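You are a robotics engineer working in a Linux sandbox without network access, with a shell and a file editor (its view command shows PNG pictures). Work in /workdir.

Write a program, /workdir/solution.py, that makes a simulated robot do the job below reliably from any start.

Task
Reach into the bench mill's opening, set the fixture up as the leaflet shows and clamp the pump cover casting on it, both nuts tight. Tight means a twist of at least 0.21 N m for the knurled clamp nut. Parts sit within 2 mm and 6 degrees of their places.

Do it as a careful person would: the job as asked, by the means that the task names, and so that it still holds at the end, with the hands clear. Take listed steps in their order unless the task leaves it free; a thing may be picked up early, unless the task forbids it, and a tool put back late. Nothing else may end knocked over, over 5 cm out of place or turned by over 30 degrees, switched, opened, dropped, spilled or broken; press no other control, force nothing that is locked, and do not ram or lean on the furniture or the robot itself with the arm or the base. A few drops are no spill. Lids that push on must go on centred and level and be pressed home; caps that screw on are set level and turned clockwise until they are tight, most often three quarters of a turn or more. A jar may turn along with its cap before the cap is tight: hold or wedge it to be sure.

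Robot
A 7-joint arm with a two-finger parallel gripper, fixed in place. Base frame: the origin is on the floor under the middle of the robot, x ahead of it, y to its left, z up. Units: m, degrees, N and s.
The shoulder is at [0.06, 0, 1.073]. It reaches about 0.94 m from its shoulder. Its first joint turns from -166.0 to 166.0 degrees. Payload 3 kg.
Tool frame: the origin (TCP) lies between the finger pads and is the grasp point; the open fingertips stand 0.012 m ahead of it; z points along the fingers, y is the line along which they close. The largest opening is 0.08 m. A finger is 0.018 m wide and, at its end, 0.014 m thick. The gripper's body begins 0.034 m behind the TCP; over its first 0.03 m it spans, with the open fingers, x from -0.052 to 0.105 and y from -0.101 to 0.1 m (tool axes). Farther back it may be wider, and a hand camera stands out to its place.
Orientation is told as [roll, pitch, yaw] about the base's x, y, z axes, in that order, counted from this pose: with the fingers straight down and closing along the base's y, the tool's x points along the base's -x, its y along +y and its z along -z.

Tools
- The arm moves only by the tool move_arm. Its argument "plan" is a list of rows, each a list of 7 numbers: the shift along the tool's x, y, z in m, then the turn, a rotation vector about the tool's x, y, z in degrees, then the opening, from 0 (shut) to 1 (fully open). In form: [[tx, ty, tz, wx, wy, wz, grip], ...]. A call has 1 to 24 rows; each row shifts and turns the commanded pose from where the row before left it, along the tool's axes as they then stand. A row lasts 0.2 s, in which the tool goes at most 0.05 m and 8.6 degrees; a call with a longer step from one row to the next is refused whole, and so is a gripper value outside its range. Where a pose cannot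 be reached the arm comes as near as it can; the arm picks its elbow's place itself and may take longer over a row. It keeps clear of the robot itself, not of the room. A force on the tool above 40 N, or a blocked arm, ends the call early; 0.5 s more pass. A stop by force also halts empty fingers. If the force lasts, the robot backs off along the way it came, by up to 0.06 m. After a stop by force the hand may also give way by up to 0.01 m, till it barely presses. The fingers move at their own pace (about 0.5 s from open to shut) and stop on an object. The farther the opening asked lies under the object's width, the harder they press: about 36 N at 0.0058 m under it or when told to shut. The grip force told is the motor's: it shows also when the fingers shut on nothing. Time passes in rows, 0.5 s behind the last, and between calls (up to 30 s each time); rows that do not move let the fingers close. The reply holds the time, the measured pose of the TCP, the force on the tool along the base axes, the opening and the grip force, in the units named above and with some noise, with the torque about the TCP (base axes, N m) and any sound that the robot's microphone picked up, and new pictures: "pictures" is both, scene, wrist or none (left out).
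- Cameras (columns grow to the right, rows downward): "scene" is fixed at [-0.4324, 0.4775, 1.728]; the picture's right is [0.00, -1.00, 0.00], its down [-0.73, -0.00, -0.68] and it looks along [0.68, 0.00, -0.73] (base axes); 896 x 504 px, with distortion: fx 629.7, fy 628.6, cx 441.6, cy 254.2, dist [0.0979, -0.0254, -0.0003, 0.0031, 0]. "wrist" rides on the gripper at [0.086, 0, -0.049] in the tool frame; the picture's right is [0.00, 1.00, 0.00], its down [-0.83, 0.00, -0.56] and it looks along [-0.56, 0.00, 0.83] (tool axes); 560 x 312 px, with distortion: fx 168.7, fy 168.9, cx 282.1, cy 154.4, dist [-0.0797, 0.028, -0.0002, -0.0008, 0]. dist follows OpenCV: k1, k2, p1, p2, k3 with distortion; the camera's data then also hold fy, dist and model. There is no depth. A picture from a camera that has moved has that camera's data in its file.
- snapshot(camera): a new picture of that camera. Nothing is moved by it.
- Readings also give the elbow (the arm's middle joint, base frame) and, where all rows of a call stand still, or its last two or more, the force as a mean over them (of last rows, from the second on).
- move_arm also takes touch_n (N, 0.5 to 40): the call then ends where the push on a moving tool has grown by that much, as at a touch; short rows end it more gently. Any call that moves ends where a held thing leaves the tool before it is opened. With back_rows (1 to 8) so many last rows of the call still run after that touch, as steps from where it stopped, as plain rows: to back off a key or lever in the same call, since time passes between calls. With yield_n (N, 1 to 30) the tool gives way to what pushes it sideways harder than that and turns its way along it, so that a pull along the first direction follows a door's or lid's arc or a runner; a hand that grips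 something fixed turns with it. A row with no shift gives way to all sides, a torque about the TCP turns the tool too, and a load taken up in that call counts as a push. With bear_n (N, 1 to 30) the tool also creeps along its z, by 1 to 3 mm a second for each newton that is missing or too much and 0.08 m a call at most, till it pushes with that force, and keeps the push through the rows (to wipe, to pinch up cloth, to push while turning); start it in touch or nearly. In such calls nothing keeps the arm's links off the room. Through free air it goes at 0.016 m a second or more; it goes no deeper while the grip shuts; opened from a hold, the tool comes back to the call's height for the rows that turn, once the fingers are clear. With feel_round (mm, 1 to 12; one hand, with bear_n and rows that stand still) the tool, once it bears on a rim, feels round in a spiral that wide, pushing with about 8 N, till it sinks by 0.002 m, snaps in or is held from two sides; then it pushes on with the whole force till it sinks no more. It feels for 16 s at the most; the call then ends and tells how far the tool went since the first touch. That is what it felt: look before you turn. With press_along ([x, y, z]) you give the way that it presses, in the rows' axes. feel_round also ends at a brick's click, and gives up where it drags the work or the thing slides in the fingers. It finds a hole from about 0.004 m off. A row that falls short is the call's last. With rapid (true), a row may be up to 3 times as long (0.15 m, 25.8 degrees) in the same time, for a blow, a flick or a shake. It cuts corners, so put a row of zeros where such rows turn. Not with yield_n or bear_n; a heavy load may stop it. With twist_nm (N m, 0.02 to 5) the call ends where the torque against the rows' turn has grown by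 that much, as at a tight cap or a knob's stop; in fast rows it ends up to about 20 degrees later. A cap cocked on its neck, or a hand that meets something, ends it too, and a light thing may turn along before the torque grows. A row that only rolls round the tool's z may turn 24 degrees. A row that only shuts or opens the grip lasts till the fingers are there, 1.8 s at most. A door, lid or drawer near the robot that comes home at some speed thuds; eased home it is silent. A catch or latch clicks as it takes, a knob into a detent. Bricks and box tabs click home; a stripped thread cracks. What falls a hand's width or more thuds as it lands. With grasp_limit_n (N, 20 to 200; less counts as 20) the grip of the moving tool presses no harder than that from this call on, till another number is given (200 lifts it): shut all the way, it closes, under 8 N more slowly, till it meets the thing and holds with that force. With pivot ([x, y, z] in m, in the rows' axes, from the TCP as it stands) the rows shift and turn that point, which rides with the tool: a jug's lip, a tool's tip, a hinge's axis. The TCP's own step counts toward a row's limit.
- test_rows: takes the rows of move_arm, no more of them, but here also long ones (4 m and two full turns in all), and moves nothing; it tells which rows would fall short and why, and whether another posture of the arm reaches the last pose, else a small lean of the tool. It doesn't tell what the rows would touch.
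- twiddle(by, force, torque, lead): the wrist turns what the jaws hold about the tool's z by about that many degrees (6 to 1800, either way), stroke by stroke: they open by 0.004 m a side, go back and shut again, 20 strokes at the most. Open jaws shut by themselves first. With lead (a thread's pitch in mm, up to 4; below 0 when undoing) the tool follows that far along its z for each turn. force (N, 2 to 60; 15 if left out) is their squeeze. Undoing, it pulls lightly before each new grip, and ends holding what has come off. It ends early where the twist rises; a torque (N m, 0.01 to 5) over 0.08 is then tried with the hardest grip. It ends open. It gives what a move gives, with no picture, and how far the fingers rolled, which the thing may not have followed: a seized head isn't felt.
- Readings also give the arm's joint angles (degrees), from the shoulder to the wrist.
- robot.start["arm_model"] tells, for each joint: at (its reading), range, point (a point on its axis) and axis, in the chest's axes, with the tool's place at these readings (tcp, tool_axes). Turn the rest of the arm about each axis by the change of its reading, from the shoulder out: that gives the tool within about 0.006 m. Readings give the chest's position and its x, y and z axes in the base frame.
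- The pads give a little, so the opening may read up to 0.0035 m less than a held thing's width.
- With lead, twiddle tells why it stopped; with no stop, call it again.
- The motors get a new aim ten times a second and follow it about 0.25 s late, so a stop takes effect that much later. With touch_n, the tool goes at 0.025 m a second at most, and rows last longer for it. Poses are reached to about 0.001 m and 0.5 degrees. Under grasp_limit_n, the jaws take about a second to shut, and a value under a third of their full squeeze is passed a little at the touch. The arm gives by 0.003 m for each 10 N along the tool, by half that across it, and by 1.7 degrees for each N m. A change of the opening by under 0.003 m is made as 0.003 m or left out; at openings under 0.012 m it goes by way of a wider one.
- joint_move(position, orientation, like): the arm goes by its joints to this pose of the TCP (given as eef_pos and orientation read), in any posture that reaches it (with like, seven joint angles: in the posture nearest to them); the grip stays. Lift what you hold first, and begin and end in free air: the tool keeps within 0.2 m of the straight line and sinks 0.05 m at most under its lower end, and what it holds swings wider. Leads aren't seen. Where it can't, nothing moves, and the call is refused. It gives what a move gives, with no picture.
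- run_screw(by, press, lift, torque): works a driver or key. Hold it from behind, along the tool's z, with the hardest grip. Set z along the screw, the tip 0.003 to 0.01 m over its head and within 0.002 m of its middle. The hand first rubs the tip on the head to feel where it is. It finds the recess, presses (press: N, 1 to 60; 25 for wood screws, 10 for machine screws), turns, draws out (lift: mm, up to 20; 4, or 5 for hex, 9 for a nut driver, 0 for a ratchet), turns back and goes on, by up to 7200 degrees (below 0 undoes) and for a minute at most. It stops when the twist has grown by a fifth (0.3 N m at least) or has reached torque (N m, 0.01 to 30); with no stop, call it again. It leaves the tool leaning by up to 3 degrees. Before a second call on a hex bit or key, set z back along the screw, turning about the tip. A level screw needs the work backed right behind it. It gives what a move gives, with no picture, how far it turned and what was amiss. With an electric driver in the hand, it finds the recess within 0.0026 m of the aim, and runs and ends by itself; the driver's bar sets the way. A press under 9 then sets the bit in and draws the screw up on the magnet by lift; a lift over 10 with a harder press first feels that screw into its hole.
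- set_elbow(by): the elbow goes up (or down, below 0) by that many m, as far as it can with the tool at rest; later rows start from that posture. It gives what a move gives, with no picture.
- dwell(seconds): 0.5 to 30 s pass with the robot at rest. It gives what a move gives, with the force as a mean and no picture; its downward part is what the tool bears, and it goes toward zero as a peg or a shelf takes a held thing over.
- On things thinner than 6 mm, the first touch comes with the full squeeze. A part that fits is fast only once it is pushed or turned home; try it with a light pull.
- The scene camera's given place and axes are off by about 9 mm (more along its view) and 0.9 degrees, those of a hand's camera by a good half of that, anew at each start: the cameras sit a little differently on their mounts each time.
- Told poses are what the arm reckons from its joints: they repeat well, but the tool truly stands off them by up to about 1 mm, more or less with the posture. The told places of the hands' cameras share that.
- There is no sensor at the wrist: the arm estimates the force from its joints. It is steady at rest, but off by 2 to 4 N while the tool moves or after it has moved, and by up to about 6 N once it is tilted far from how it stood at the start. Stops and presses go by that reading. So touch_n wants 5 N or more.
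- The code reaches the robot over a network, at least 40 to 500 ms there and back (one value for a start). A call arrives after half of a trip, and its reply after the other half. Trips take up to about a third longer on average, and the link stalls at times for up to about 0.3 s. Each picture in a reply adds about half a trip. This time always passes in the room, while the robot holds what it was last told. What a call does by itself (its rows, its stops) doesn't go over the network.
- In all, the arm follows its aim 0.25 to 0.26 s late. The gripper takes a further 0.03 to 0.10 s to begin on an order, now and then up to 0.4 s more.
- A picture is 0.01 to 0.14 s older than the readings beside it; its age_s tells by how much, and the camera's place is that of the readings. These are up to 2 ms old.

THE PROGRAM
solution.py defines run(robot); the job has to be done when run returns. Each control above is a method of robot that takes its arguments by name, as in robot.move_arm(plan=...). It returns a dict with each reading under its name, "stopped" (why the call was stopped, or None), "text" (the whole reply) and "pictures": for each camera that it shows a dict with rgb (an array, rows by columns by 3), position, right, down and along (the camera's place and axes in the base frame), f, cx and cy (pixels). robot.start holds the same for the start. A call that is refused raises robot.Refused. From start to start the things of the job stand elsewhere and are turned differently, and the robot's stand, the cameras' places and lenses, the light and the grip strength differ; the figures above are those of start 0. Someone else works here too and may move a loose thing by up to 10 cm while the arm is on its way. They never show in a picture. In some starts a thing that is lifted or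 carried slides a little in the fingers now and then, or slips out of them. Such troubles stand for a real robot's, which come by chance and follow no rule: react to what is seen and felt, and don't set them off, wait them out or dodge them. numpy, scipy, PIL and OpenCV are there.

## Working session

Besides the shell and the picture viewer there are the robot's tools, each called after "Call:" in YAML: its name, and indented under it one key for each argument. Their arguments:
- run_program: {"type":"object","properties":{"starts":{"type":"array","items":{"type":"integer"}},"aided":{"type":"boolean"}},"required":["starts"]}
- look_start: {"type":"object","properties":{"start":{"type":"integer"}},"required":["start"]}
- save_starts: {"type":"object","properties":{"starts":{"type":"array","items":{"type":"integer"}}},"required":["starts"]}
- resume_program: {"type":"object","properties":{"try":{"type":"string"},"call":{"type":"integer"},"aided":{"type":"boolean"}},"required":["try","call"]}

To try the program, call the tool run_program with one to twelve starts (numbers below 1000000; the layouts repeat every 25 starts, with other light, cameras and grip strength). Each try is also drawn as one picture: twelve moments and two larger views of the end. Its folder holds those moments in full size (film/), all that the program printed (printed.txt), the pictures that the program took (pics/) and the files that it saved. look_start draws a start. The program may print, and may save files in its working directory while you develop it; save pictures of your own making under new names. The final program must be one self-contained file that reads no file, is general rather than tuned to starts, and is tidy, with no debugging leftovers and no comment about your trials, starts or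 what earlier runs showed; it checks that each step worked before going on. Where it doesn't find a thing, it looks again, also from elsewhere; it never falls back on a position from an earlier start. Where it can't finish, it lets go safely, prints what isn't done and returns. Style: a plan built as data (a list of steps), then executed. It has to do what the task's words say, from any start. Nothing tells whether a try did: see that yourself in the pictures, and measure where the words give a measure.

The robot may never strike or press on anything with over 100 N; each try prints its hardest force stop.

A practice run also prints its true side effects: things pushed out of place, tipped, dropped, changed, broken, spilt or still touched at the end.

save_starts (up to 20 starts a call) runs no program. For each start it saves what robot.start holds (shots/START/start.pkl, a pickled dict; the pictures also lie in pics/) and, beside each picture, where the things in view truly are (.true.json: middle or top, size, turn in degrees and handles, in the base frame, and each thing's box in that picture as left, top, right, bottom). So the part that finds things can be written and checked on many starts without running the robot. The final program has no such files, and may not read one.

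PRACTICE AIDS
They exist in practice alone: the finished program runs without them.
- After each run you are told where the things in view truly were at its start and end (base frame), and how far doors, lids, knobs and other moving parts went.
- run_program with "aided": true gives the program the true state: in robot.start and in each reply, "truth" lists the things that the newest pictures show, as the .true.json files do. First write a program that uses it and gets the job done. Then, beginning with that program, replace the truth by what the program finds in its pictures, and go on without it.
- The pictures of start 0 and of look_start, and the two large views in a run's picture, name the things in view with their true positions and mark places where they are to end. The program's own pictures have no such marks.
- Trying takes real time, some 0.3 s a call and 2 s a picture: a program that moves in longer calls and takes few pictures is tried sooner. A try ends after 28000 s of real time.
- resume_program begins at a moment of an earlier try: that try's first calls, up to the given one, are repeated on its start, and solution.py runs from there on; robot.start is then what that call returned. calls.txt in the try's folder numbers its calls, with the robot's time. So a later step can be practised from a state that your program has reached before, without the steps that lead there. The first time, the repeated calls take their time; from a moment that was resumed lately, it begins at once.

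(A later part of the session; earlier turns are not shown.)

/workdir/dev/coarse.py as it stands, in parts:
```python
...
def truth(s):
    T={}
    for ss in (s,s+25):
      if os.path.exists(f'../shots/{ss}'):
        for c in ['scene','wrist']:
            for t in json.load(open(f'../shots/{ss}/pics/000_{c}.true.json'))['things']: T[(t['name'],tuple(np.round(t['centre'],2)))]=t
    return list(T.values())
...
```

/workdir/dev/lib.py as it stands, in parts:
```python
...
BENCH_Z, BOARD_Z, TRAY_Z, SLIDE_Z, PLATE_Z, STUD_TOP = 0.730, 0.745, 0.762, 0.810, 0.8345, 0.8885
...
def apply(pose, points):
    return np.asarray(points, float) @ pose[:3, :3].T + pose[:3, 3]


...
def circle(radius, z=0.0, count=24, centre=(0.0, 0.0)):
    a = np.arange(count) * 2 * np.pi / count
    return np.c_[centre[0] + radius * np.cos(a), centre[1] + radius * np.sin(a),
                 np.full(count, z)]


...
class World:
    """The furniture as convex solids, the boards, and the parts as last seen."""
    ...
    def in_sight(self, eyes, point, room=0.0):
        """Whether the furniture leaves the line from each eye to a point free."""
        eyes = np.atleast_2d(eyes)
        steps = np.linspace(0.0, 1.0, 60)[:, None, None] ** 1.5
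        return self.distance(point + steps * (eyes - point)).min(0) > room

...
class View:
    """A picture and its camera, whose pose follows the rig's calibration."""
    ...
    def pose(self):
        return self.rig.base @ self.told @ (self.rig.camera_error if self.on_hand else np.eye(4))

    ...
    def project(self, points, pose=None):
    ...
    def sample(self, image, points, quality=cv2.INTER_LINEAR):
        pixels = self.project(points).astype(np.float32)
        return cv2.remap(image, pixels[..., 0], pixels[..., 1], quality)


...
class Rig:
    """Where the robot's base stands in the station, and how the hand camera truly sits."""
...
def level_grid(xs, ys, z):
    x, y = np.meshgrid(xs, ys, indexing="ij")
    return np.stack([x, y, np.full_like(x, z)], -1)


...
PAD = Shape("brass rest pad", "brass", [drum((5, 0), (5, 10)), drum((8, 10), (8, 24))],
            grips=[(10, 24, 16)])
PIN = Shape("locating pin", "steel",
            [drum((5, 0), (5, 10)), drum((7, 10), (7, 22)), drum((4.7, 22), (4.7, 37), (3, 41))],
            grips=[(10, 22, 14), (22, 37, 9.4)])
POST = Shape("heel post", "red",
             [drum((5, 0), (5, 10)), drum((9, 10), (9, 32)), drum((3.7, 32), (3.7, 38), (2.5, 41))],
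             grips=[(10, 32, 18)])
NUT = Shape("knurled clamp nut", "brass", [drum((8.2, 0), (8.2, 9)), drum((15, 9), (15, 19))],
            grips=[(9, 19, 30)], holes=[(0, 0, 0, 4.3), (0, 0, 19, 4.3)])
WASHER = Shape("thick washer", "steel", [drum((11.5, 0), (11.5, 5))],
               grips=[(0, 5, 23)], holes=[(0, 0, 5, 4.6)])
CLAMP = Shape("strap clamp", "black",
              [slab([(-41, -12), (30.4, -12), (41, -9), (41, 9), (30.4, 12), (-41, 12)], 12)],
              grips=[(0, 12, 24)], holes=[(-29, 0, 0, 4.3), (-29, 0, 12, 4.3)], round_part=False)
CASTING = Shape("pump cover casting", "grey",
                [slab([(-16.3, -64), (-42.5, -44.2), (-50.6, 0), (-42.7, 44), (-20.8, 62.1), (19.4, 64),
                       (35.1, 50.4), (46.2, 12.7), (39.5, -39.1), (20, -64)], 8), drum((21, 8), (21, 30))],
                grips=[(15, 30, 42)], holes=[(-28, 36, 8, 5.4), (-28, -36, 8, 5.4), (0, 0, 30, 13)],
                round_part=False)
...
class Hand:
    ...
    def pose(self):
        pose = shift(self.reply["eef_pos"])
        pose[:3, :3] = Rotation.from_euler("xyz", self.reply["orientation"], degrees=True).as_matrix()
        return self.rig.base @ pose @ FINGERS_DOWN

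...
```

Call:
run_program:
  starts: [101,102,104,107,108,109,113,115,116,118,120,123]
  aided: true

```text
start 101: the program ran to its end; ended at 166 s after 100 calls; force stops 0; side effects: none; picture: runs/010_start101/film.png
truly, at the start (base frame, m): brass rest pad middle [0.236, 0.263, 0.742], turned 149.0 degrees; brass rest pad middle [0.28, 0.274, 0.742], turned -58.0 degrees; brass rest pad middle [0.136, 0.589, 0.742], turned 113.0 degrees; locating pin middle [0.096, 0.609, 0.75], turned -54.0 degrees; heel post middle [0.193, 0.638, 0.75], turned -51.0 degrees; strap clamp middle [0.474, 0.059, 0.736], turned 144.0 degrees; thick washer middle [0.109, 0.441, 0.755], turned 45.0 degrees; locating pin middle [0.29, 0.235, 0.75], turned 122.0 degrees; heel post middle [0.411, 0.124, 0.75], turned 76.0 degrees; strap clamp middle [0.581, -0.073, 0.742], turned 131.0 degrees; thick washer middle [0.152, 0.399, 0.755], turned 45.0 degrees; pump cover casting middle [0.741, 0.14, 0.745], turned 177.0 degrees; knurled clamp nut middle [0.675, -0.064, 0.742], turned -153.0 degrees; knurled clamp nut middle [0.627, 0.055, 0.754], turned 11.0 degrees; parts board middle [0.191, 0.48, 0.743], turned -45.0 degrees
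truly, at the end (base frame, m): brass rest pad middle [0.236, 0.263, 0.742], turned 149.0 degrees; brass rest pad middle [0.28, 0.274, 0.742], turned -58.0 degrees; brass rest pad middle [0.136, 0.589, 0.742], turned 113.0 degrees; locating pin middle [0.096, 0.609, 0.75], turned -54.0 degrees; heel post middle [0.193, 0.638, 0.75], turned -51.0 degrees; strap clamp middle [0.474, 0.059, 0.736], turned 144.0 degrees; thick washer middle [0.109, 0.441, 0.755], turned 45.0 degrees; locating pin middle [0.29, 0.235, 0.75], turned 122.0 degrees; heel post middle [0.411, 0.124, 0.75], turned 76.0 degrees; strap clamp middle [0.581, -0.073, 0.742], turned 131.0 degrees; thick washer middle [0.152, 0.399, 0.755], turned 45.0 degrees; pump cover casting middle [0.741, 0.14, 0.745], turned 177.0 degrees; knurled clamp nut middle [0.675, -0.064, 0.742], turned -153.0 degrees; knurled clamp nut middle [0.627, 0.055, 0.754], turned 11.0 degrees; parts board middle [0.624, 0.01, 0.737], turned -47.0 degrees; aluminium billet middle [0.897, 0.218, 0.745], turned -43.0 degrees
survey done 44.6
14 parts

start 102: the program ran to its end; ended at 139 s after 111 calls; force stops 0; side effects: none; picture: runs/010_start102/film.png
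truly, at the start (base frame, m): brass rest pad middle [0.094, 0.808, 0.742], turned 58.0 degrees; brass rest pad middle [0.173, 0.394, 0.742], turned 171.0 degrees; brass rest pad middle [0.203, 0.571, 0.742], turned 21.0 degrees; locating pin middle [0.031, 0.454, 0.75], turned -62.0 degrees; heel post middle [-0.042, 0.632, 0.739], turned 44.0 degrees; strap clamp middle [0.474, 0.007, 0.742], turned -166.0 degrees; thick washer middle [0.016, 0.568, 0.755], turned 45.0 degrees; locating pin middle [0.091, 0.417, 0.75], turned 61.0 degrees; heel post middle [0.041, 0.802, 0.75], turned -174.0 degrees; strap clamp middle [0.249, 0.243, 0.736], turned 121.0 degrees; thick washer middle [0.059, 0.525, 0.755], turned 45.0 degrees; pump cover casting middle [0.648, 0.282, 0.745], turned 32.0 degrees; knurled clamp nut middle [0.553, 0.137, 0.754], turned 73.0 degrees; knurled clamp nut middle [0.49, 0.189, 0.754], turned -35.0 degrees
truly, at the end (base frame, m): brass rest pad middle [0.094, 0.808, 0.742], turned 58.0 degrees; brass rest pad middle [0.173, 0.394, 0.742], turned 171.0 degrees; brass rest pad middle [0.203, 0.571, 0.742], turned 21.0 degrees; locating pin middle [0.031, 0.454, 0.75], turned -62.0 degrees; heel post middle [-0.042, 0.632, 0.739], turned 44.0 degrees; strap clamp middle [0.474, 0.007, 0.742], turned -166.0 degrees; thick washer middle [0.016, 0.568, 0.755], turned 45.0 degrees; locating pin middle [0.091, 0.417, 0.75], turned 61.0 degrees; heel post middle [0.041, 0.802, 0.75], turned -174.0 degrees; strap clamp middle [0.249, 0.243, 0.736], turned 121.0 degrees; thick washer middle [0.059, 0.525, 0.755], turned 45.0 degrees; pump cover casting middle [0.648, 0.282, 0.745], turned 32.0 degrees; knurled clamp nut middle [0.553, 0.137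, 0.754], turned 73.0 degrees; knurled clamp nut middle [0.49, 0.189, 0.754], turned -35.0 degrees; parts board middle [0.486, 0.123, 0.737], turned -54.0 degrees; aluminium billet middle [0.727, 0.373, 0.742], turned -50.0 degrees
survey done 30.7
14 parts

start 104: the program ran to its end; ended at 177 s after 114 calls; force stops 1, the hardest at 40 N; side effects: none; picture: runs/010_start104/film.png
truly, at the start (base frame, m): brass rest pad middle [0.529, -0.138, 0.742], turned -38.0 degrees; brass rest pad middle [0.298, 0.015, 0.742], turned 84.0 degrees; brass rest pad middle [0.307, -0.087, 0.742], turned -170.0 degrees; locating pin middle [0.474, 0.092, 0.75], turned -26.0 degrees; strap clamp middle [0.408, -0.7, 0.751], turned -155.0 degrees; thick washer middle [0.363, -0.01, 0.755], turned 0.0 degrees; locating pin middle [0.526, 0.057, 0.75], turned 174.0 degrees; heel post middle [0.407, 0.094, 0.75], turned -19.0 degrees; strap clamp middle [0.44, -0.609, 0.751], turned -17.0 degrees; thick washer middle [0.363, -0.07, 0.755], turned 0.0 degrees; pump cover casting middle [0.603, -0.654, 0.745], turned -63.0 degrees; knurled clamp nut middle [0.29, -0.738, 0.739], turned -1.0 degrees; knurled clamp nut middle [0.284, -0.423, 0.739], turned -2.0 degrees
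truly, at the end (base frame, m): brass rest pad middle [0.529, -0.138, 0.742], turned -38.0 degrees; brass rest pad middle [0.298, 0.015, 0.742], turned 84.0 degrees; brass rest pad middle [0.307, -0.087, 0.742], turned -170.0 degrees; locating pin middle [0.474, 0.092, 0.75], turned -26.0 degrees; heel post middle [0.326, -0.377, 0.75], turned 10.0 degrees; strap clamp middle [0.408, -0.7, 0.751], turned -155.0 degrees; thick washer middle [0.363, -0.01, 0.755], turned 0.0 degrees; locating pin middle [0.526, 0.057, 0.75], turned 174.0 degrees; heel post middle [0.407, 0.094, 0.75], turned -19.0 degrees; strap clamp middle [0.44, -0.609, 0.751], turned -17.0 degrees; thick washer middle [0.363, -0.07, 0.755], turned 0.0 degrees; pump cover casting middle [0.603, -0.654, 0.745], turned -63.0 degrees; knurled clamp nut middle [0.29, -0.738, 0.739], turned -1.0 degrees; knurled clamp nut middle [0.284, -0.423, 0.739], turned -2.0 degrees; parts board middle [0.384, -0.665, 0.737], turned -93.0 degrees; aluminium billet middle [0.738, -0.73, 0.745], turned -88.0 degrees
survey done 40.1
14 parts

start 107: the program ran to its end; ended at 131 s after 108 calls; force stops 0; side effects: none; picture: runs/010_start107/film.png
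truly, at the start (base frame, m): brass rest pad middle [0.738, 0.422, 0.742], turned -116.0 degrees; brass rest pad middle [0.538, 0.439, 0.742], turned -165.0 degrees; brass rest pad middle [0.711, 0.209, 0.738], turned 3.0 degrees; locating pin middle [0.511, 0.106, 0.75], turned 70.0 degrees; heel post middle [0.495, 0.149, 0.75], turned 145.0 degrees; strap clamp middle [0.649, -0.274, 0.751], turned 140.0 degrees; thick washer middle [0.563, 0.34, 0.755], turned 0.0 degrees; locating pin middle [0.661, 0.226, 0.75], turned 44.0 degrees; heel post middle [0.504, 0.246, 0.75], turned -174.0 degrees; strap clamp middle [0.535, 0.026, 0.736], turned 59.0 degrees; thick washer middle [0.563, 0.28, 0.755], turned 0.0 degrees; pump cover casting middle [0.767, -0.34, 0.745], turned -91.0 degrees; knurled clamp nut middle [0.553, -0.227, 0.739], turned 2.0 degrees; knurled clamp nut middle [0.852, -0.332, 0.739], turned -171.0 degrees; parts board middle [0.593, -0.325, 0.737], turned -90.0 degrees
truly, at the end (base frame, m): brass rest pad middle [0.738, 0.422, 0.742], turned -116.0 degrees; brass rest pad middle [0.602, 0.409, 0.738], turned -114.0 degrees; brass rest pad middle [0.711, 0.209, 0.738], turned 3.0 degrees; locating pin middle [0.511, 0.106, 0.75], turned 70.0 degrees; heel post middle [0.495, 0.149, 0.75], turned 145.0 degrees; strap clamp middle [0.649, -0.274, 0.751], turned 140.0 degrees; thick washer middle [0.563, 0.34, 0.755], turned 0.0 degrees; locating pin middle [0.661, 0.226, 0.75], turned 44.0 degrees; heel post middle [0.504, 0.246, 0.75], turned -174.0 degrees; strap clamp middle [0.535, 0.026, 0.736], turned 59.0 degrees; thick washer middle [0.563, 0.28, 0.755], turned 0.0 degrees; pump cover casting middle [0.767, -0.34, 0.745],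 turned -91.0 degrees; knurled clamp nut middle [0.553, -0.227, 0.739], turned 2.0 degrees; knurled clamp nut middle [0.852, -0.332, 0.739], turned -171.0 degrees; aluminium billet middle [0.928, -0.3, 0.742], turned -95.0 degrees; aluminium billet middle [0.938, -0.38, 0.745], turned -88.0 degrees
survey done 32.4
14 parts

start 108: the program ran to its end; ended at 126 s after 98 calls; force stops 0; side effects: none; picture: runs/010_start108/film.png
truly, at the start (base frame, m): brass rest pad middle [0.069, 0.83, 0.742], turned 75.0 degrees; brass rest pad middle [-0.002, 0.563, 0.742], turned -98.0 degrees; brass rest pad middle [0.055, 0.711, 0.742], turned 47.0 degrees; locating pin middle [0.209, 0.383, 0.75], turned -121.0 degrees; heel post middle [0.172, 0.397, 0.75], turned -118.0 degrees; strap clamp middle [0.656, 0.381, 0.736], turned 63.0 degrees; thick washer middle [0.052, 0.603, 0.755], turned 45.0 degrees; locating pin middle [0.148, 0.79, 0.75], turned 55.0 degrees; heel post middle [0.054, 0.762, 0.75], turned -125.0 degrees; strap clamp middle [0.669, 0.126, 0.744], turned -57.0 degrees; thick washer middle [0.094, 0.561, 0.755], turned 45.0 degrees; pump cover casting middle [0.715, 0.281, 0.745], turned 141.0 degrees; knurled clamp nut middle [0.623, 0.087, 0.739], turned 112.0 degrees; knurled clamp nut middle [0.446, 0.098, 0.739], turned 81.0 degrees
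truly, at the end (base frame, m): brass rest pad middle [0.069, 0.83, 0.742], turned 75.0 degrees; brass rest pad middle [0.055, 0.711, 0.742], turned 47.0 degrees; strap clamp middle [0.656, 0.381, 0.736], turned 63.0 degrees; locating pin middle [0.148, 0.79, 0.75], turned 55.0 degrees; heel post middle [0.054, 0.762, 0.75], turned -125.0 degrees; strap clamp middle [0.669, 0.126, 0.744], turned -57.0 degrees; pump cover casting middle [0.715, 0.281, 0.745], turned 141.0 degrees; knurled clamp nut middle [0.623, 0.087, 0.739], turned 112.0 degrees; knurled clamp nut middle [0.446, 0.098, 0.739], turned 81.0 degrees; parts board middle [0.558, 0.16, 0.737], turned -33.0 degrees; aluminium billet middle [0.826, 0.359, 0.745], turned -43.0 degrees; aluminium billet middle [0.762, 0.409, 0.742], turned -50.0 degrees; aluminium billet middle [0.844, 0.448, 0.74], turned -36.0 degrees; nylon round middle [0.936, 0.462, 0.751], turned 45.0 degrees; nylon round middle [0.9, 0.497, 0.755], turned 45.0 degrees; nylon round middle [0.865, 0.532, 0.752], turned 45.0 degrees
survey done 32.1
14 parts

start 109: the program ran to its end; ended at 130 s after 111 calls; force stops 0; side effects: none; picture: runs/010_start109/film.png
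truly, at the start (base frame, m): brass rest pad middle [0.054, 0.721, 0.742], turned 147.0 degrees; brass rest pad middle [0.361, 0.72, 0.742], turned -26.0 degrees; brass rest pad middle [0.245, 0.399, 0.742], turned 107.0 degrees; locating pin middle [0.171, 0.506, 0.75], turned -164.0 degrees; heel post middle [0.108, 0.512, 0.75], turned -141.0 degrees; strap clamp middle [0.465, 0.178, 0.736], turned 64.0 degrees; thick washer middle [0.087, 0.638, 0.755], turned 45.0 degrees; locating pin middle [0.276, 0.359, 0.75], turned -141.0 degrees; heel post middle [0.284, 0.431, 0.75], turned -69.0 degrees; strap clamp middle [0.687, 0.169, 0.748], turned -36.0 degrees; thick washer middle [0.13, 0.596, 0.755], turned 45.0 degrees; pump cover casting middle [0.714, 0.278, 0.745], turned -45.0 degrees; knurled clamp nut middle [0.544, 0.104, 0.743], turned 135.0 degrees
truly, at the end (base frame, m): brass rest pad middle [0.054, 0.721, 0.742], turned 147.0 degrees; brass rest pad middle [0.361, 0.72, 0.742], turned -26.0 degrees; brass rest pad middle [0.242, 0.461, 0.738], turned -176.0 degrees; locating pin middle [0.171, 0.506, 0.75], turned -164.0 degrees; heel post middle [0.108, 0.512, 0.75], turned -141.0 degrees; strap clamp middle [0.465, 0.178, 0.736], turned 64.0 degrees; thick washer middle [0.087, 0.638, 0.755], turned 45.0 degrees; locating pin middle [0.276, 0.359, 0.75], turned -141.0 degrees; heel post middle [0.284, 0.431, 0.75], turned -69.0 degrees; strap clamp middle [0.687, 0.169, 0.748], turned -36.0 degrees; thick washer middle [0.13, 0.596, 0.755], turned 45.0 degrees; pump cover casting middle [0.714, 0.278, 0.745], turned -45.0 degrees; knurled clamp nut middle [0.544, 0.104, 0.743], turned 135.0 degrees; parts board middle [0.585, 0.184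, 0.737], turned -41.0 degrees; aluminium billet middle [0.861, 0.394, 0.745], turned -43.0 degrees; aluminium billet middle [0.798, 0.444, 0.742], turned -50.0 degrees
survey done 32.7
14 parts

start 113: the program ran to its end; ended at 147 s after 108 calls; force stops 0; side effects: none; picture: runs/010_start113/film.png
truly, at the start (base frame, m): brass rest pad middle [0.708, 0.344, 0.742], turned -139.0 degrees; brass rest pad middle [0.482, 0.045, 0.742], turned -12.0 degrees; brass rest pad middle [0.468, 0.0, 0.742], turned 128.0 degrees; locating pin middle [0.659, 0.334, 0.75], turned -39.0 degrees; heel post middle [0.457, 0.101, 0.75], turned 142.0 degrees; strap clamp middle [0.797, -0.386, 0.736], turned 176.0 degrees; thick washer middle [0.513, 0.24, 0.755], turned 0.0 degrees; locating pin middle [0.486, -0.087, 0.75], turned -134.0 degrees; heel post middle [0.452, -0.128, 0.75], turned -1.0 degrees; strap clamp middle [0.651, -0.359, 0.736], turned -149.0 degrees; thick washer middle [0.513, 0.18, 0.755], turned 0.0 degrees; pump cover casting middle [0.758, -0.515, 0.745], turned 159.0 degrees; knurled clamp nut middle [0.473, -0.265, 0.739], turned -95.0 degrees; knurled clamp nut middle [0.446, -0.401, 0.742], turned 114.0 degrees
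truly, at the end (base frame, m): brass rest pad middle [0.708, 0.344, 0.742], turned -139.0 degrees; brass rest pad middle [0.482, 0.045, 0.742], turned -12.0 degrees; brass rest pad middle [0.468, 0.0, 0.742], turned 128.0 degrees; locating pin middle [0.659, 0.334, 0.75], turned -39.0 degrees; heel post middle [0.457, 0.101, 0.75], turned 142.0 degrees; strap clamp middle [0.797, -0.386, 0.736], turned 176.0 degrees; thick washer middle [0.513, 0.24, 0.755], turned 0.0 degrees; locating pin middle [0.486, -0.087, 0.75], turned -134.0 degrees; heel post middle [0.452, -0.128, 0.75], turned -1.0 degrees; strap clamp middle [0.651, -0.359, 0.736], turned -149.0 degrees; thick washer middle [0.513, 0.18, 0.755], turned 0.0 degrees; pump cover casting middle [0.758, -0.515, 0.745], turned 159.0 degrees; knurled clamp nut middle [0.473, -0.265, 0.739], turned -95.0 degrees; aluminium billet middle [0.888, -0.48, 0.745], turned -88.0 degrees; aluminium billet middle [0.878, -0.4, 0.742], turned -95.0 degrees; parts board middle [0.542, -0.425, 0.737], turned -79.0 degrees
survey done 34.6
14 parts

start 115: the program ran to its end; ended at 166 s after 112 calls; force stops 0; side effects: none; picture: runs/010_start115/film.png
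truly, at the start (base frame, m): brass rest pad middle [0.158, 0.455, 0.742], turned -53.0 degrees; brass rest pad middle [0.079, 0.468, 0.742], turned -131.0 degrees; brass rest pad middle [0.216, 0.391, 0.742], turned -48.0 degrees; locating pin middle [-0.004, 0.665, 0.75], turned -146.0 degrees; heel post middle [0.272, 0.73, 0.739], turned -45.0 degrees; strap clamp middle [0.469, 0.148, 0.749], turned 150.0 degrees; thick washer middle [0.087, 0.568, 0.755], turned 45.0 degrees; locating pin middle [0.281, 0.323, 0.75], turned -7.0 degrees; heel post middle [0.183, 0.366, 0.75], turned 175.0 degrees; strap clamp middle [0.589, 0.172, 0.751], turned 133.0 degrees; thick washer middle [0.129, 0.525, 0.755], turned 45.0 degrees; pump cover casting middle [0.703, 0.274, 0.745], turned -131.0 degrees; knurled clamp nut middle [0.601, 0.026, 0.739], turned -78.0 degrees; knurled clamp nut middle [0.365, 0.181, 0.739], turned 20.0 degrees; parts board middle [0.562, 0.121, 0.737], turned -48.0 degrees
truly, at the end (base frame, m): brass rest pad middle [0.158, 0.455, 0.742], turned -53.0 degrees; brass rest pad middle [0.079, 0.468, 0.742], turned -131.0 degrees; brass rest pad middle [0.216, 0.391, 0.742], turned -48.0 degrees; locating pin middle [-0.004, 0.665, 0.75], turned -146.0 degrees; heel post middle [0.272, 0.73, 0.739], turned -45.0 degrees; strap clamp middle [0.469, 0.148, 0.749], turned 150.0 degrees; thick washer middle [0.087, 0.568, 0.755], turned 45.0 degrees; locating pin middle [0.281, 0.323, 0.75], turned -7.0 degrees; heel post middle [0.183, 0.366, 0.75], turned 175.0 degrees; strap clamp middle [0.589, 0.172, 0.751], turned 133.0 degrees; thick washer middle [0.129, 0.525, 0.755], turned 45.0 degrees; pump cover casting middle [0.703, 0.274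, 0.745], turned -131.0 degrees; knurled clamp nut middle [0.601, 0.026, 0.739], turned -78.0 degrees; knurled clamp nut middle [0.365, 0.181, 0.739], turned 20.0 degrees; parts board middle [0.562, 0.121, 0.737], turned -48.0 degrees; aluminium billet middle [0.861, 0.324, 0.745], turned -43.0 degrees
survey done 38.5
14 parts

start 116: the program ran to its end; ended at 140 s after 107 calls; force stops 0; side effects: none; picture: runs/010_start116/film.png
truly, at the start (base frame, m): brass rest pad middle [0.276, 0.613, 0.747], turned -30.0 degrees; brass rest pad middle [0.108, 0.66, 0.747], turned 2.0 degrees; brass rest pad middle [0.146, 0.738, 0.742], turned 135.0 degrees; locating pin middle [-0.002, 0.599, 0.75], turned -120.0 degrees; heel post middle [0.233, 0.549, 0.75], turned -145.0 degrees; thick washer middle [0.052, 0.532, 0.755], turned 45.0 degrees; locating pin middle [0.065, 0.677, 0.75], turned 164.0 degrees; heel post middle [0.056, 0.725, 0.75], turned 60.0 degrees; strap clamp middle [0.375, 0.156, 0.736], turned -92.0 degrees; thick washer middle [0.094, 0.49, 0.755], turned 45.0 degrees; pump cover casting middle [0.705, 0.176, 0.745], turned -138.0 degrees; knurled clamp nut middle [0.541, 0.136, 0.754], turned 96.0 degrees; knurled clamp nut middle [0.63, 0.005, 0.739], turned 157.0 degrees
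truly, at the end (base frame, m): brass rest pad middle [0.276, 0.613, 0.747], turned -30.0 degrees; brass rest pad middle [0.108, 0.66, 0.747], turned 2.0 degrees; brass rest pad middle [0.146, 0.738, 0.742], turned 135.0 degrees; locating pin middle [-0.002, 0.599, 0.75], turned -120.0 degrees; heel post middle [0.233, 0.549, 0.75], turned -145.0 degrees; strap clamp middle [0.61, 0.239, 0.736], turned -86.0 degrees; thick washer middle [0.052, 0.532, 0.755], turned 45.0 degrees; locating pin middle [0.065, 0.677, 0.75], turned 164.0 degrees; heel post middle [0.056, 0.725, 0.75], turned 60.0 degrees; strap clamp middle [0.375, 0.156, 0.736], turned -92.0 degrees; thick washer middle [0.094, 0.49, 0.755], turned 45.0 degrees; pump cover casting middle [0.705, 0.176, 0.745], turned -138.0 degrees; knurled clamp nut middle [0.541, 0.136, 0.754], turned 96.0 degrees; knurled clamp nut middle [0.63, 0.005, 0.739], turned 157.0 degrees; parts board middle [0.532, 0.073, 0.737], turned -45.0 degrees; aluminium billet middle [0.826, 0.288, 0.745], turned -43.0 degrees
survey done 30.9
14 parts

start 118: the program ran to its end; ended at 135 s after 100 calls; force stops 0; side effects: none; picture: runs/010_start118/film.png
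truly, at the start (base frame, m): brass rest pad middle [0.018, 0.549, 0.742], turned -179.0 degrees; brass rest pad middle [0.19, 0.384, 0.742], turned 57.0 degrees; brass rest pad middle [0.147, 0.741, 0.742], turned -111.0 degrees; locating pin middle [0.176, 0.438, 0.75], turned -98.0 degrees; heel post middle [0.253, 0.344, 0.75], turned -161.0 degrees; strap clamp middle [0.588, -0.031, 0.736], turned -49.0 degrees; thick washer middle [0.087, 0.568, 0.755], turned 45.0 degrees; locating pin middle [0.304, 0.616, 0.75], turned 92.0 degrees; heel post middle [0.15, 0.792, 0.75], turned -65.0 degrees; thick washer middle [0.129, 0.525, 0.755], turned 45.0 degrees; pump cover casting middle [0.729, 0.283, 0.745], turned -22.0 degrees; knurled clamp nut middle [0.604, 0.021, 0.744], turned -60.0 degrees; knurled clamp nut middle [0.67, 0.177, 0.739], turned -108.0 degrees
truly, at the end (base frame, m): brass rest pad middle [0.018, 0.549, 0.742], turned -179.0 degrees; brass rest pad middle [0.19, 0.384, 0.742], turned 57.0 degrees; brass rest pad middle [0.083, 0.777, 0.738], turned -119.0 degrees; locating pin middle [0.176, 0.438, 0.75], turned -98.0 degrees; heel post middle [0.253, 0.344, 0.75], turned -161.0 degrees; strap clamp middle [0.588, -0.031, 0.736], turned -49.0 degrees; thick washer middle [0.087, 0.568, 0.755], turned 45.0 degrees; locating pin middle [0.304, 0.616, 0.75], turned 92.0 degrees; heel post middle [0.15, 0.792, 0.75], turned -65.0 degrees; strap clamp middle [0.599, 0.22, 0.747], turned -20.0 degrees; thick washer middle [0.129, 0.525, 0.755], turned 45.0 degrees; pump cover casting middle [0.729, 0.283, 0.745], turned -22.0 degrees; knurled clamp nut middle [0.604, 0.021, 0.744], turned -60.0 degrees; knurled clamp nut middle [0.67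, 0.177, 0.739], turned -108.0 degrees; parts board middle [0.578, 0.119, 0.737], turned -45.0 degrees; aluminium billet middle [0.861, 0.324, 0.745], turned -43.0 degrees
survey done 35.6
14 parts

start 120: the program ran to its end; ended at 113 s after 99 calls; force stops 0; side effects: none; picture: runs/010_start120/film.png
truly, at the start (base frame, m): brass rest pad middle [0.164, 0.376, 0.742], turned -80.0 degrees; brass rest pad middle [-0.001, 0.515, 0.742], turned 140.0 degrees; brass rest pad middle [0.183, 0.341, 0.742], turned 149.0 degrees; locating pin middle [0.046, 0.579, 0.75], turned -52.0 degrees; heel post middle [0.373, 0.627, 0.75], turned -105.0 degrees; strap clamp middle [0.742, 0.05, 0.736], turned -39.0 degrees; thick washer middle [0.087, 0.497, 0.755], turned 45.0 degrees; locating pin middle [0.004, 0.471, 0.737], turned 133.0 degrees; heel post middle [0.329, 0.592, 0.75], turned 110.0 degrees; strap clamp middle [0.465, 0.025, 0.736], turned -37.0 degrees; thick washer middle [0.129, 0.455, 0.755], turned 45.0 degrees; pump cover casting middle [0.714, 0.222, 0.745], turned 50.0 degrees; knurled clamp nut middle [0.322, 0.155, 0.739], turned 15.0 degrees; knurled clamp nut middle [0.765, 0.143, 0.739], turned -128.0 degrees
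truly, at the end (base frame, m): brass rest pad middle [0.164, 0.376, 0.742], turned -80.0 degrees; brass rest pad middle [-0.001, 0.515, 0.742], turned 140.0 degrees; brass rest pad middle [0.183, 0.341, 0.742], turned 149.0 degrees; locating pin middle [0.046, 0.579, 0.75], turned -52.0 degrees; heel post middle [0.373, 0.627, 0.75], turned -105.0 degrees; strap clamp middle [0.742, 0.05, 0.736], turned -39.0 degrees; thick washer middle [0.087, 0.497, 0.755], turned 45.0 degrees; locating pin middle [0.004, 0.471, 0.737], turned 133.0 degrees; heel post middle [0.329, 0.592, 0.75], turned 110.0 degrees; strap clamp middle [0.465, 0.025, 0.736], turned -37.0 degrees; thick washer middle [0.129, 0.455, 0.755], turned 45.0 degrees; pump cover casting middle [0.714, 0.222, 0.745], turned 50.0 degrees; knurled clamp nut middle [0.396, 0.101, 0.739], turned 15.0 degrees; knurled clamp nut middle [0.765, 0.143, 0.739], turned -128.0 degrees; parts board middle [0.578, 0.048, 0.737], turned -45.0 degrees; aluminium billet middle [0.861, 0.253, 0.745], turned -43.0 degrees
survey done 32.3
14 parts

start 123: the program ran to its end; ended at 126 s after 101 calls; force stops 0; side effects: none; picture: runs/010_start123/film.png
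truly, at the start (base frame, m): brass rest pad middle [0.117, 0.741, 0.742], turned 53.0 degrees; brass rest pad middle [0.241, 0.556, 0.742], turned -71.0 degrees; brass rest pad middle [0.304, 0.356, 0.742], turned 123.0 degrees; locating pin middle [0.317, 0.627, 0.737], turned -131.0 degrees; heel post middle [0.173, 0.468, 0.75], turned -41.0 degrees; strap clamp middle [0.478, 0.176, 0.736], turned -67.0 degrees; thick washer middle [0.104, 0.591, 0.755], turned 45.0 degrees; locating pin middle [0.081, 0.695, 0.75], turned 26.0 degrees; heel post middle [0.227, 0.413, 0.75], turned 24.0 degrees; strap clamp middle [0.699, 0.127, 0.747], turned -130.0 degrees; thick washer middle [0.147, 0.548, 0.755], turned 45.0 degrees; pump cover casting middle [0.768, 0.319, 0.745], turned 40.0 degrees; knurled clamp nut middle [0.547, 0.189, 0.754], turned -29.0 degrees; knurled clamp nut middle [0.597, 0.031, 0.739], turned -23.0 degrees
truly, at the end (base frame, m): brass rest pad middle [0.117, 0.741, 0.742], turned 53.0 degrees; brass rest pad middle [0.241, 0.556, 0.742], turned -71.0 degrees; brass rest pad middle [0.304, 0.356, 0.742], turned 123.0 degrees; locating pin middle [0.317, 0.627, 0.737], turned -131.0 degrees; heel post middle [0.173, 0.468, 0.75], turned -41.0 degrees; strap clamp middle [0.478, 0.176, 0.736], turned -67.0 degrees; thick washer middle [0.104, 0.591, 0.755], turned 45.0 degrees; locating pin middle [0.081, 0.695, 0.75], turned 26.0 degrees; heel post middle [0.227, 0.413, 0.75], turned 24.0 degrees; strap clamp middle [0.699, 0.127, 0.747], turned -130.0 degrees; thick washer middle [0.147, 0.548, 0.755], turned 45.0 degrees; pump cover casting middle [0.768, 0.319, 0.745], turned 40.0 degrees; knurled clamp nut middle [0.547, 0.189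, 0.754], turned -29.0 degrees; knurled clamp nut middle [0.597, 0.031, 0.739], turned -23.0 degrees; parts board middle [0.616, 0.166, 0.737], turned -50.0 degrees; aluminium billet middle [0.897, 0.359, 0.745], turned -43.0 degrees
survey done 33.3
14 parts
```

```bash
ls /workdir/runs
```

```text
002_start1
004_start7
005_start4
006_start4
007_start4
008_start0
010_start101
010_start102
010_start104
010_start107
010_start108
010_start109
010_start113
010_start115
010_start116
010_start118
010_start120
010_start123
```

```bash
cd /workdir/runs/010_start104; cat printed.txt | head; head -40 calls.txt | awk '{printf "%s:%s:%s  ",$1,$2,$4}'; echo; ls; cd /workdir/dev; cat > ds.py <<'EOF'
from lib import *
import pickle,glob
SH={s.name:s for s in (PAD,PIN,POST,NUT,WASHER,CLAMP,CASTING)}
def load(path):
    D=pickle.load(open(path+'/log.pkl','rb')); rig=Rig(*D['rig']); out=[]
    for e in D['log']:
        v=View(e['pic'],rig); v.opening=e['opening']; v.tag=e['tag']; v.part=e.get('part'); v.truth=e.get('truth') or []; out.append(v)
    return rig,out,D
def tpos(rig,t): return apply(rig.base,t['centre'])
RUNS=sorted(glob.glob('/workdir/runs/010_*'))
def u8(a,g=0.75): return (255*(np.clip(a,0,255)/255.)**g).astype(np.uint8)
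def save(name,im): cv2.imwrite('/workdir/v/'+name,np.ascontiguousarray(im[...,::-1] if im.ndim==3 else im))
def sheet(ims,n):
    ims=list(ims)+[ims[0]*0]*(-len(ims)%n); return np.vstack([np.hstack(ims[i:i+n]) for i in range(0,len(ims),n)])
EOF
python - <<'EOF'
from ds import *
rig,V,D=load(RUNS[2])
print(V[0].truth[0], [k for k in D['log'][0]['pic']])
save('a.png',sheet([u8(v.rgb) for v in V if v.tag=='survey'],3))
EOF
```

```text
survey done 40.1
14 parts
1:2.0:joint_move  2:2.2:snapshot  3:5.0:joint_move  4:5.2:snapshot  5:8.1:joint_move  6:8.3:snapshot  7:10.6:joint_move  8:10.8:snapshot  9:13.4:joint_move  10:13.6:snapshot  11:16.4:joint_move  12:16.6:snapshot  13:19.9:joint_move  14:20.1:snapshot  15:23.6:joint_move  16:23.8:snapshot  17:25.8:joint_move  18:29.5:joint_move  19:29.7:snapshot  20:32.1:joint_move  21:32.4:snapshot  22:34.1:joint_move  23:35.6:joint_move  24:35.8:snapshot  25:38.3:joint_move  26:38.5:snapshot  27:40.1:joint_move  28:40.3:snapshot  29:42.1:joint_move  30:42.4:snapshot  31:44.5:joint_move  32:47.6:joint_move  33:48.8:joint_move  34:49.0:snapshot  35:50.9:joint_move  36:52.0:joint_move  37:52.3:snapshot  38:55.2:joint_move  39:55.5:snapshot  40:57.2:joint_move  
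calls.txt
film
film.png
log.pkl
pics
printed.txt
solution.py
{'name': 'brass rest pad', 'centre': [0.529, -0.138, 0.742], 'size': [0.016, 0.016, 0.024], 'yaw': -38.0, 'tilt': 0, 'foot_top_z': [0.73, 0.754]} ['position', 'right', 'down', 'along', 'f', 'cx', 'cy', 'fy', 'dist', 'model', 'age_s', 'rgb']
```

View /workdir/v/a.png

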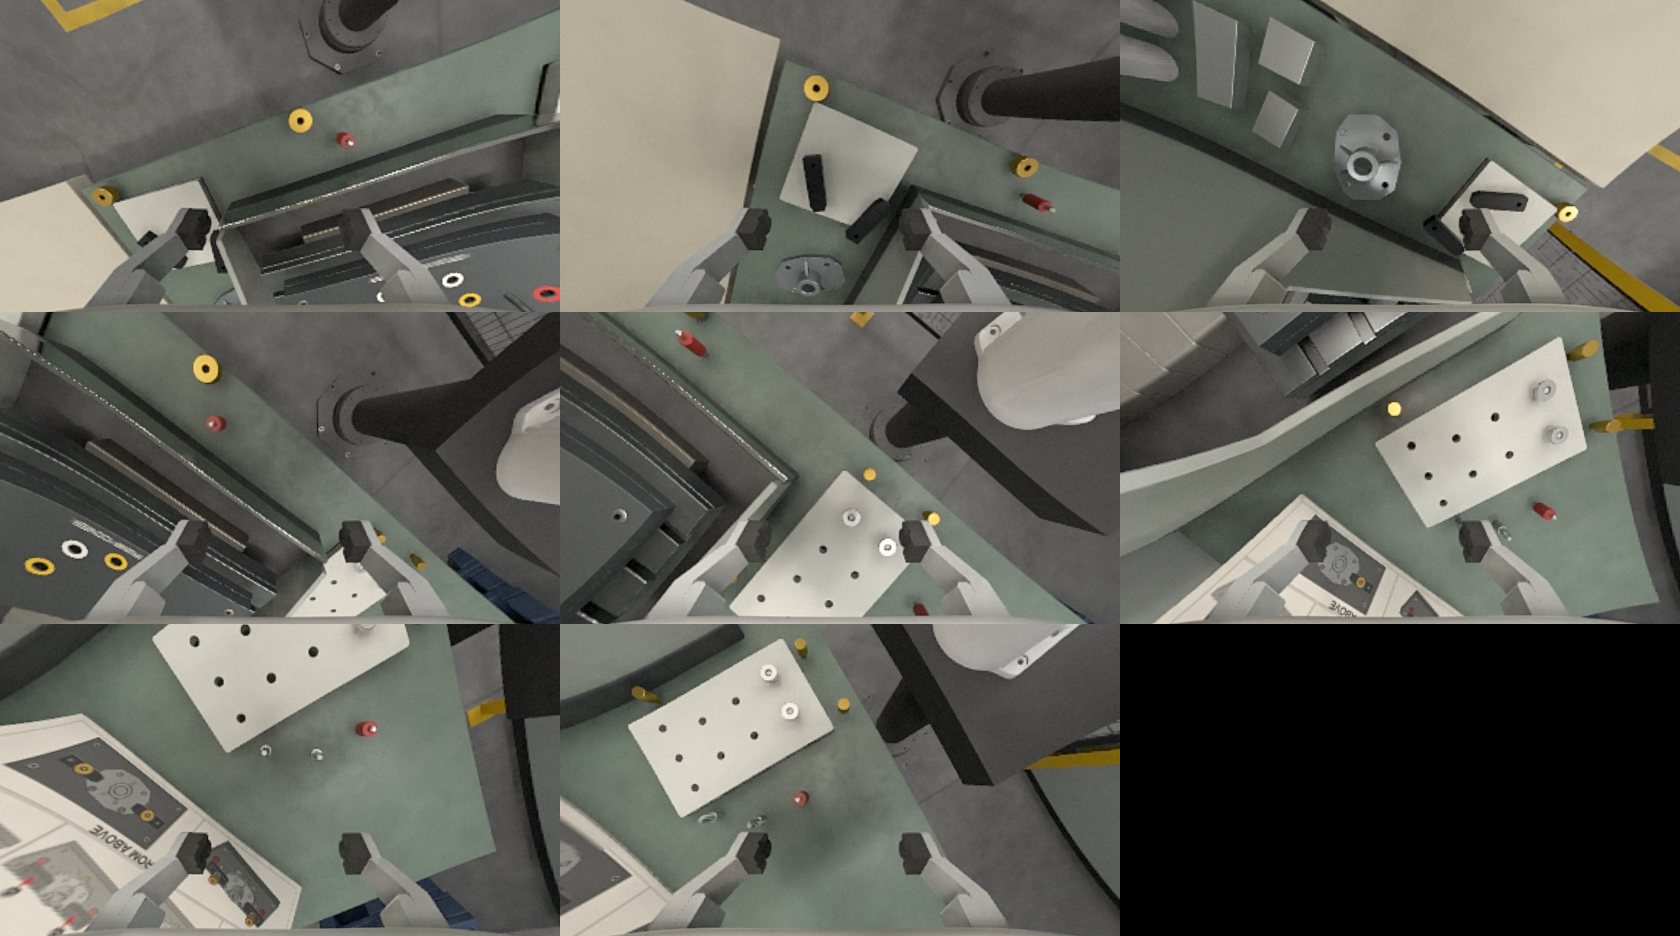

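```bash
cd /workdir/dev; python - <<'EOF'
from ds import *
def crop(v,p,r=48,k=2):
    c=v.project(p); im=cv2.getRectSubPix(v.rgb,(2*r,2*r),tuple(map(float,c)))
    return u8(cv2.resize(im,None,fx=k,fy=k,interpolation=cv2.INTER_CUBIC))
A=[];B=[]
for r in RUNS:
    rig,V,D=load(r)
    a=[crop(v,tpos(rig,v.part),36) for v in V if v.part and 'pin' in v.part['name']]
    A+=a[:4]
    B+=[crop(v,tpos(rig,v.part),72,1) for v in V if v.part and v.part['tilt']>8 and 'pin' not in v.part['name']]
save('a.png',sheet(A+B,10)); print(len(A),len(B))
EOF
```

```text
48 32
```

View /workdir/v/a.png

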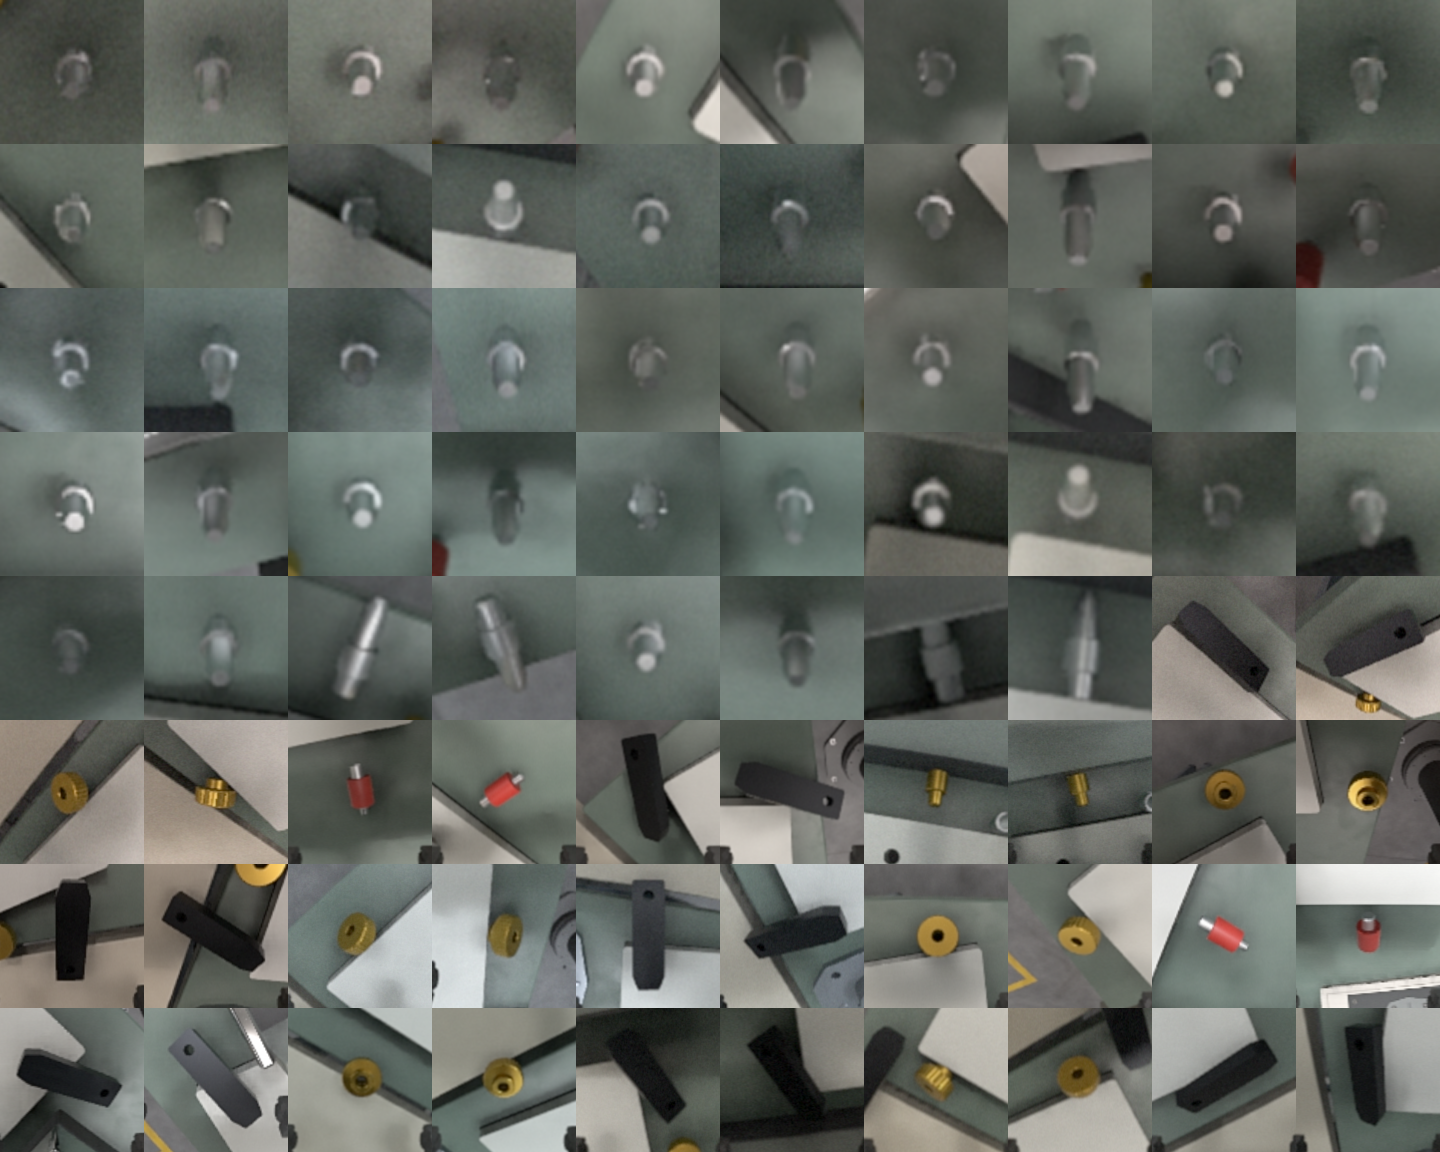

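```bash
cd /workdir/dev
python - <<'EOF'
from ds import *
W=World(); C={}
def add(k,v,pts,ref):
    px=v.project(pts); ok=(px>2).all(1)&(px<v.size-3).all(1)&(px[:,1]<190)&(np.linalg.norm(pts-v.pose[:3,3],axis=1)<0.36)
    if ok.any(): C.setdefault(k,[]).append(np.log(v.sample(v.rgb,pts[None])[0][ok]+12)-ref)
for r in RUNS:
    rig,V,D=load(r)
    g=np.vstack([level_grid(np.arange(-0.24,0.12,0.02),np.arange(0.42,0.55,0.02),BENCH_Z).reshape(-1,3),level_grid(np.arange(-0.24,-0.18,0.01),np.arange(-0.2,0.2,0.02),BENCH_Z).reshape(-1,3)])
    C.pop('t',0)
    for v in V[:8]: add('t',v,g,0)
    ref=np.median(np.vstack(C['t']),0); print(r[-3:],np.exp(ref).round()-12, [int(np.median(v.rgb)) for v in V[:8]])
    for v in V:
        add('bench',v,g,ref); add('beige',v,level_grid(np.arange(-0.2,0.1,0.03),np.arange(-0.55,-0.48,0.02),BENCH_Z).reshape(-1,3),ref)
        for t in v.truth:
            p=tpos(rig,t); n=t['name'].split()[-1]
            if not W.in_sight(v.pose[:3,3],p+0.008*Z)[0]: continue
            if n in('pad','post'): add(n,v,p+circle(0.004,0.002 if n=='pad' else 0,6),ref)
            if n=='nut' and t['tilt']==0: add(n,v,p+circle(0.01,0.009,6),ref)
            if n=='clamp': add(n,v,p+circle(0.005,0.005,6),ref)
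            if n=='casting': add(n,v,p+circle(0.034,-0.007,12),ref)
            if n=='board': add(n,v,p+circle(0.04,0.005,12),ref)
for k,a in C.items():
    a=np.vstack(a); f=np.c_[a[:,0]-a[:,1],a[:,2]-a[:,1],a.mean(1)]
    print(f'{k:8s}',len(a),*['%s %s'%(n,np.percentile(f[:,i],[3,15,50,85,97]).round(2)) for i,n in enumerate(['R-G','B-G','L'])])
EOF
```

```text
101 [90. 92. 83.] [71, 90, 96, 67, 82, 97, 104, 87]
102 [94. 99. 90.] [74, 88, 91, 56, 83, 87, 108, 99]
104 [83. 89. 78.] [74, 74, 76, 56, 71, 89, 89, 76]
107 [79. 91. 85.] [68, 77, 80, 74, 72, 98, 94, 86]
108 [74. 77. 68.] [58, 67, 78, 46, 62, 70, 87, 71]
109 [102. 118. 114.] [86, 96, 88, 72, 85, 104, 122, 100]
113 [92. 98. 88.] [79, 102, 84, 67, 77, 92, 89, 88]
115 [110. 120. 110.] [84, 98, 119, 76, 89, 110, 133, 118]
116 [ 86. 100.  94.] [77, 100, 105, 69, 81, 98, 114, 89]
118 [84. 91. 79.] [67, 91, 84, 62, 65, 83, 95, 87]
120 [81. 91. 84.] [69, 77, 85, 57, 62, 82, 93, 81]
123 [74. 83. 77.] [71, 74, 88, 56, 67, 73, 95, 79]
bench    17949 R-G [-0.05 -0.04 -0.01  0.02  0.22] B-G [-0.05 -0.02  0.    0.02  0.05] L [-0.85 -0.42 -0.06  0.16  0.28]
pad      1585 R-G [0.13 0.19 0.29 0.32 0.35] B-G [-0.99 -0.85 -0.77 -0.66 -0.41] L [-1.16 -0.87 -0.26  0.33  0.7 ]
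clamp    731 R-G [-0.    0.03  0.06  0.09  0.12] B-G [0.03 0.07 0.11 0.14 0.17] L [-1.76 -1.5  -1.1  -0.64 -0.26]
post     1065 R-G [0.15 0.7  0.98 1.13 1.21] B-G [-0.11 -0.06 -0.    0.05  0.07] L [-1.21 -1.   -0.57 -0.09  0.19]
board    1458 R-G [0.07 0.08 0.09 0.1  0.11] B-G [0.01 0.02 0.04 0.05 0.06] L [-0.14  0.35  0.6   0.75  0.84]
beige    923 R-G [0.12 0.12 0.13 0.15 0.15] B-G [-0.06 -0.05 -0.03 -0.02 -0.01] L [0.09 0.18 0.3  0.5  0.6 ]
casting  616 R-G [0.03 0.04 0.05 0.07 0.09] B-G [0.07 0.09 0.1  0.12 0.14] L [-0.72 -0.4  -0.12  0.28  0.63]
nut      532 R-G [0.08 0.28 0.32 0.34 0.36] B-G [-0.83 -0.8  -0.76 -0.67 -0.32] L [-0.79 -0.54 -0.12  0.44  0.73]
t        511 R-G [-0.14 -0.12 -0.1  -0.08  0.08] B-G [-0.1  -0.08 -0.06 -0.04  0.01] L [3.69 4.25 4.5  4.66 4.78]
```

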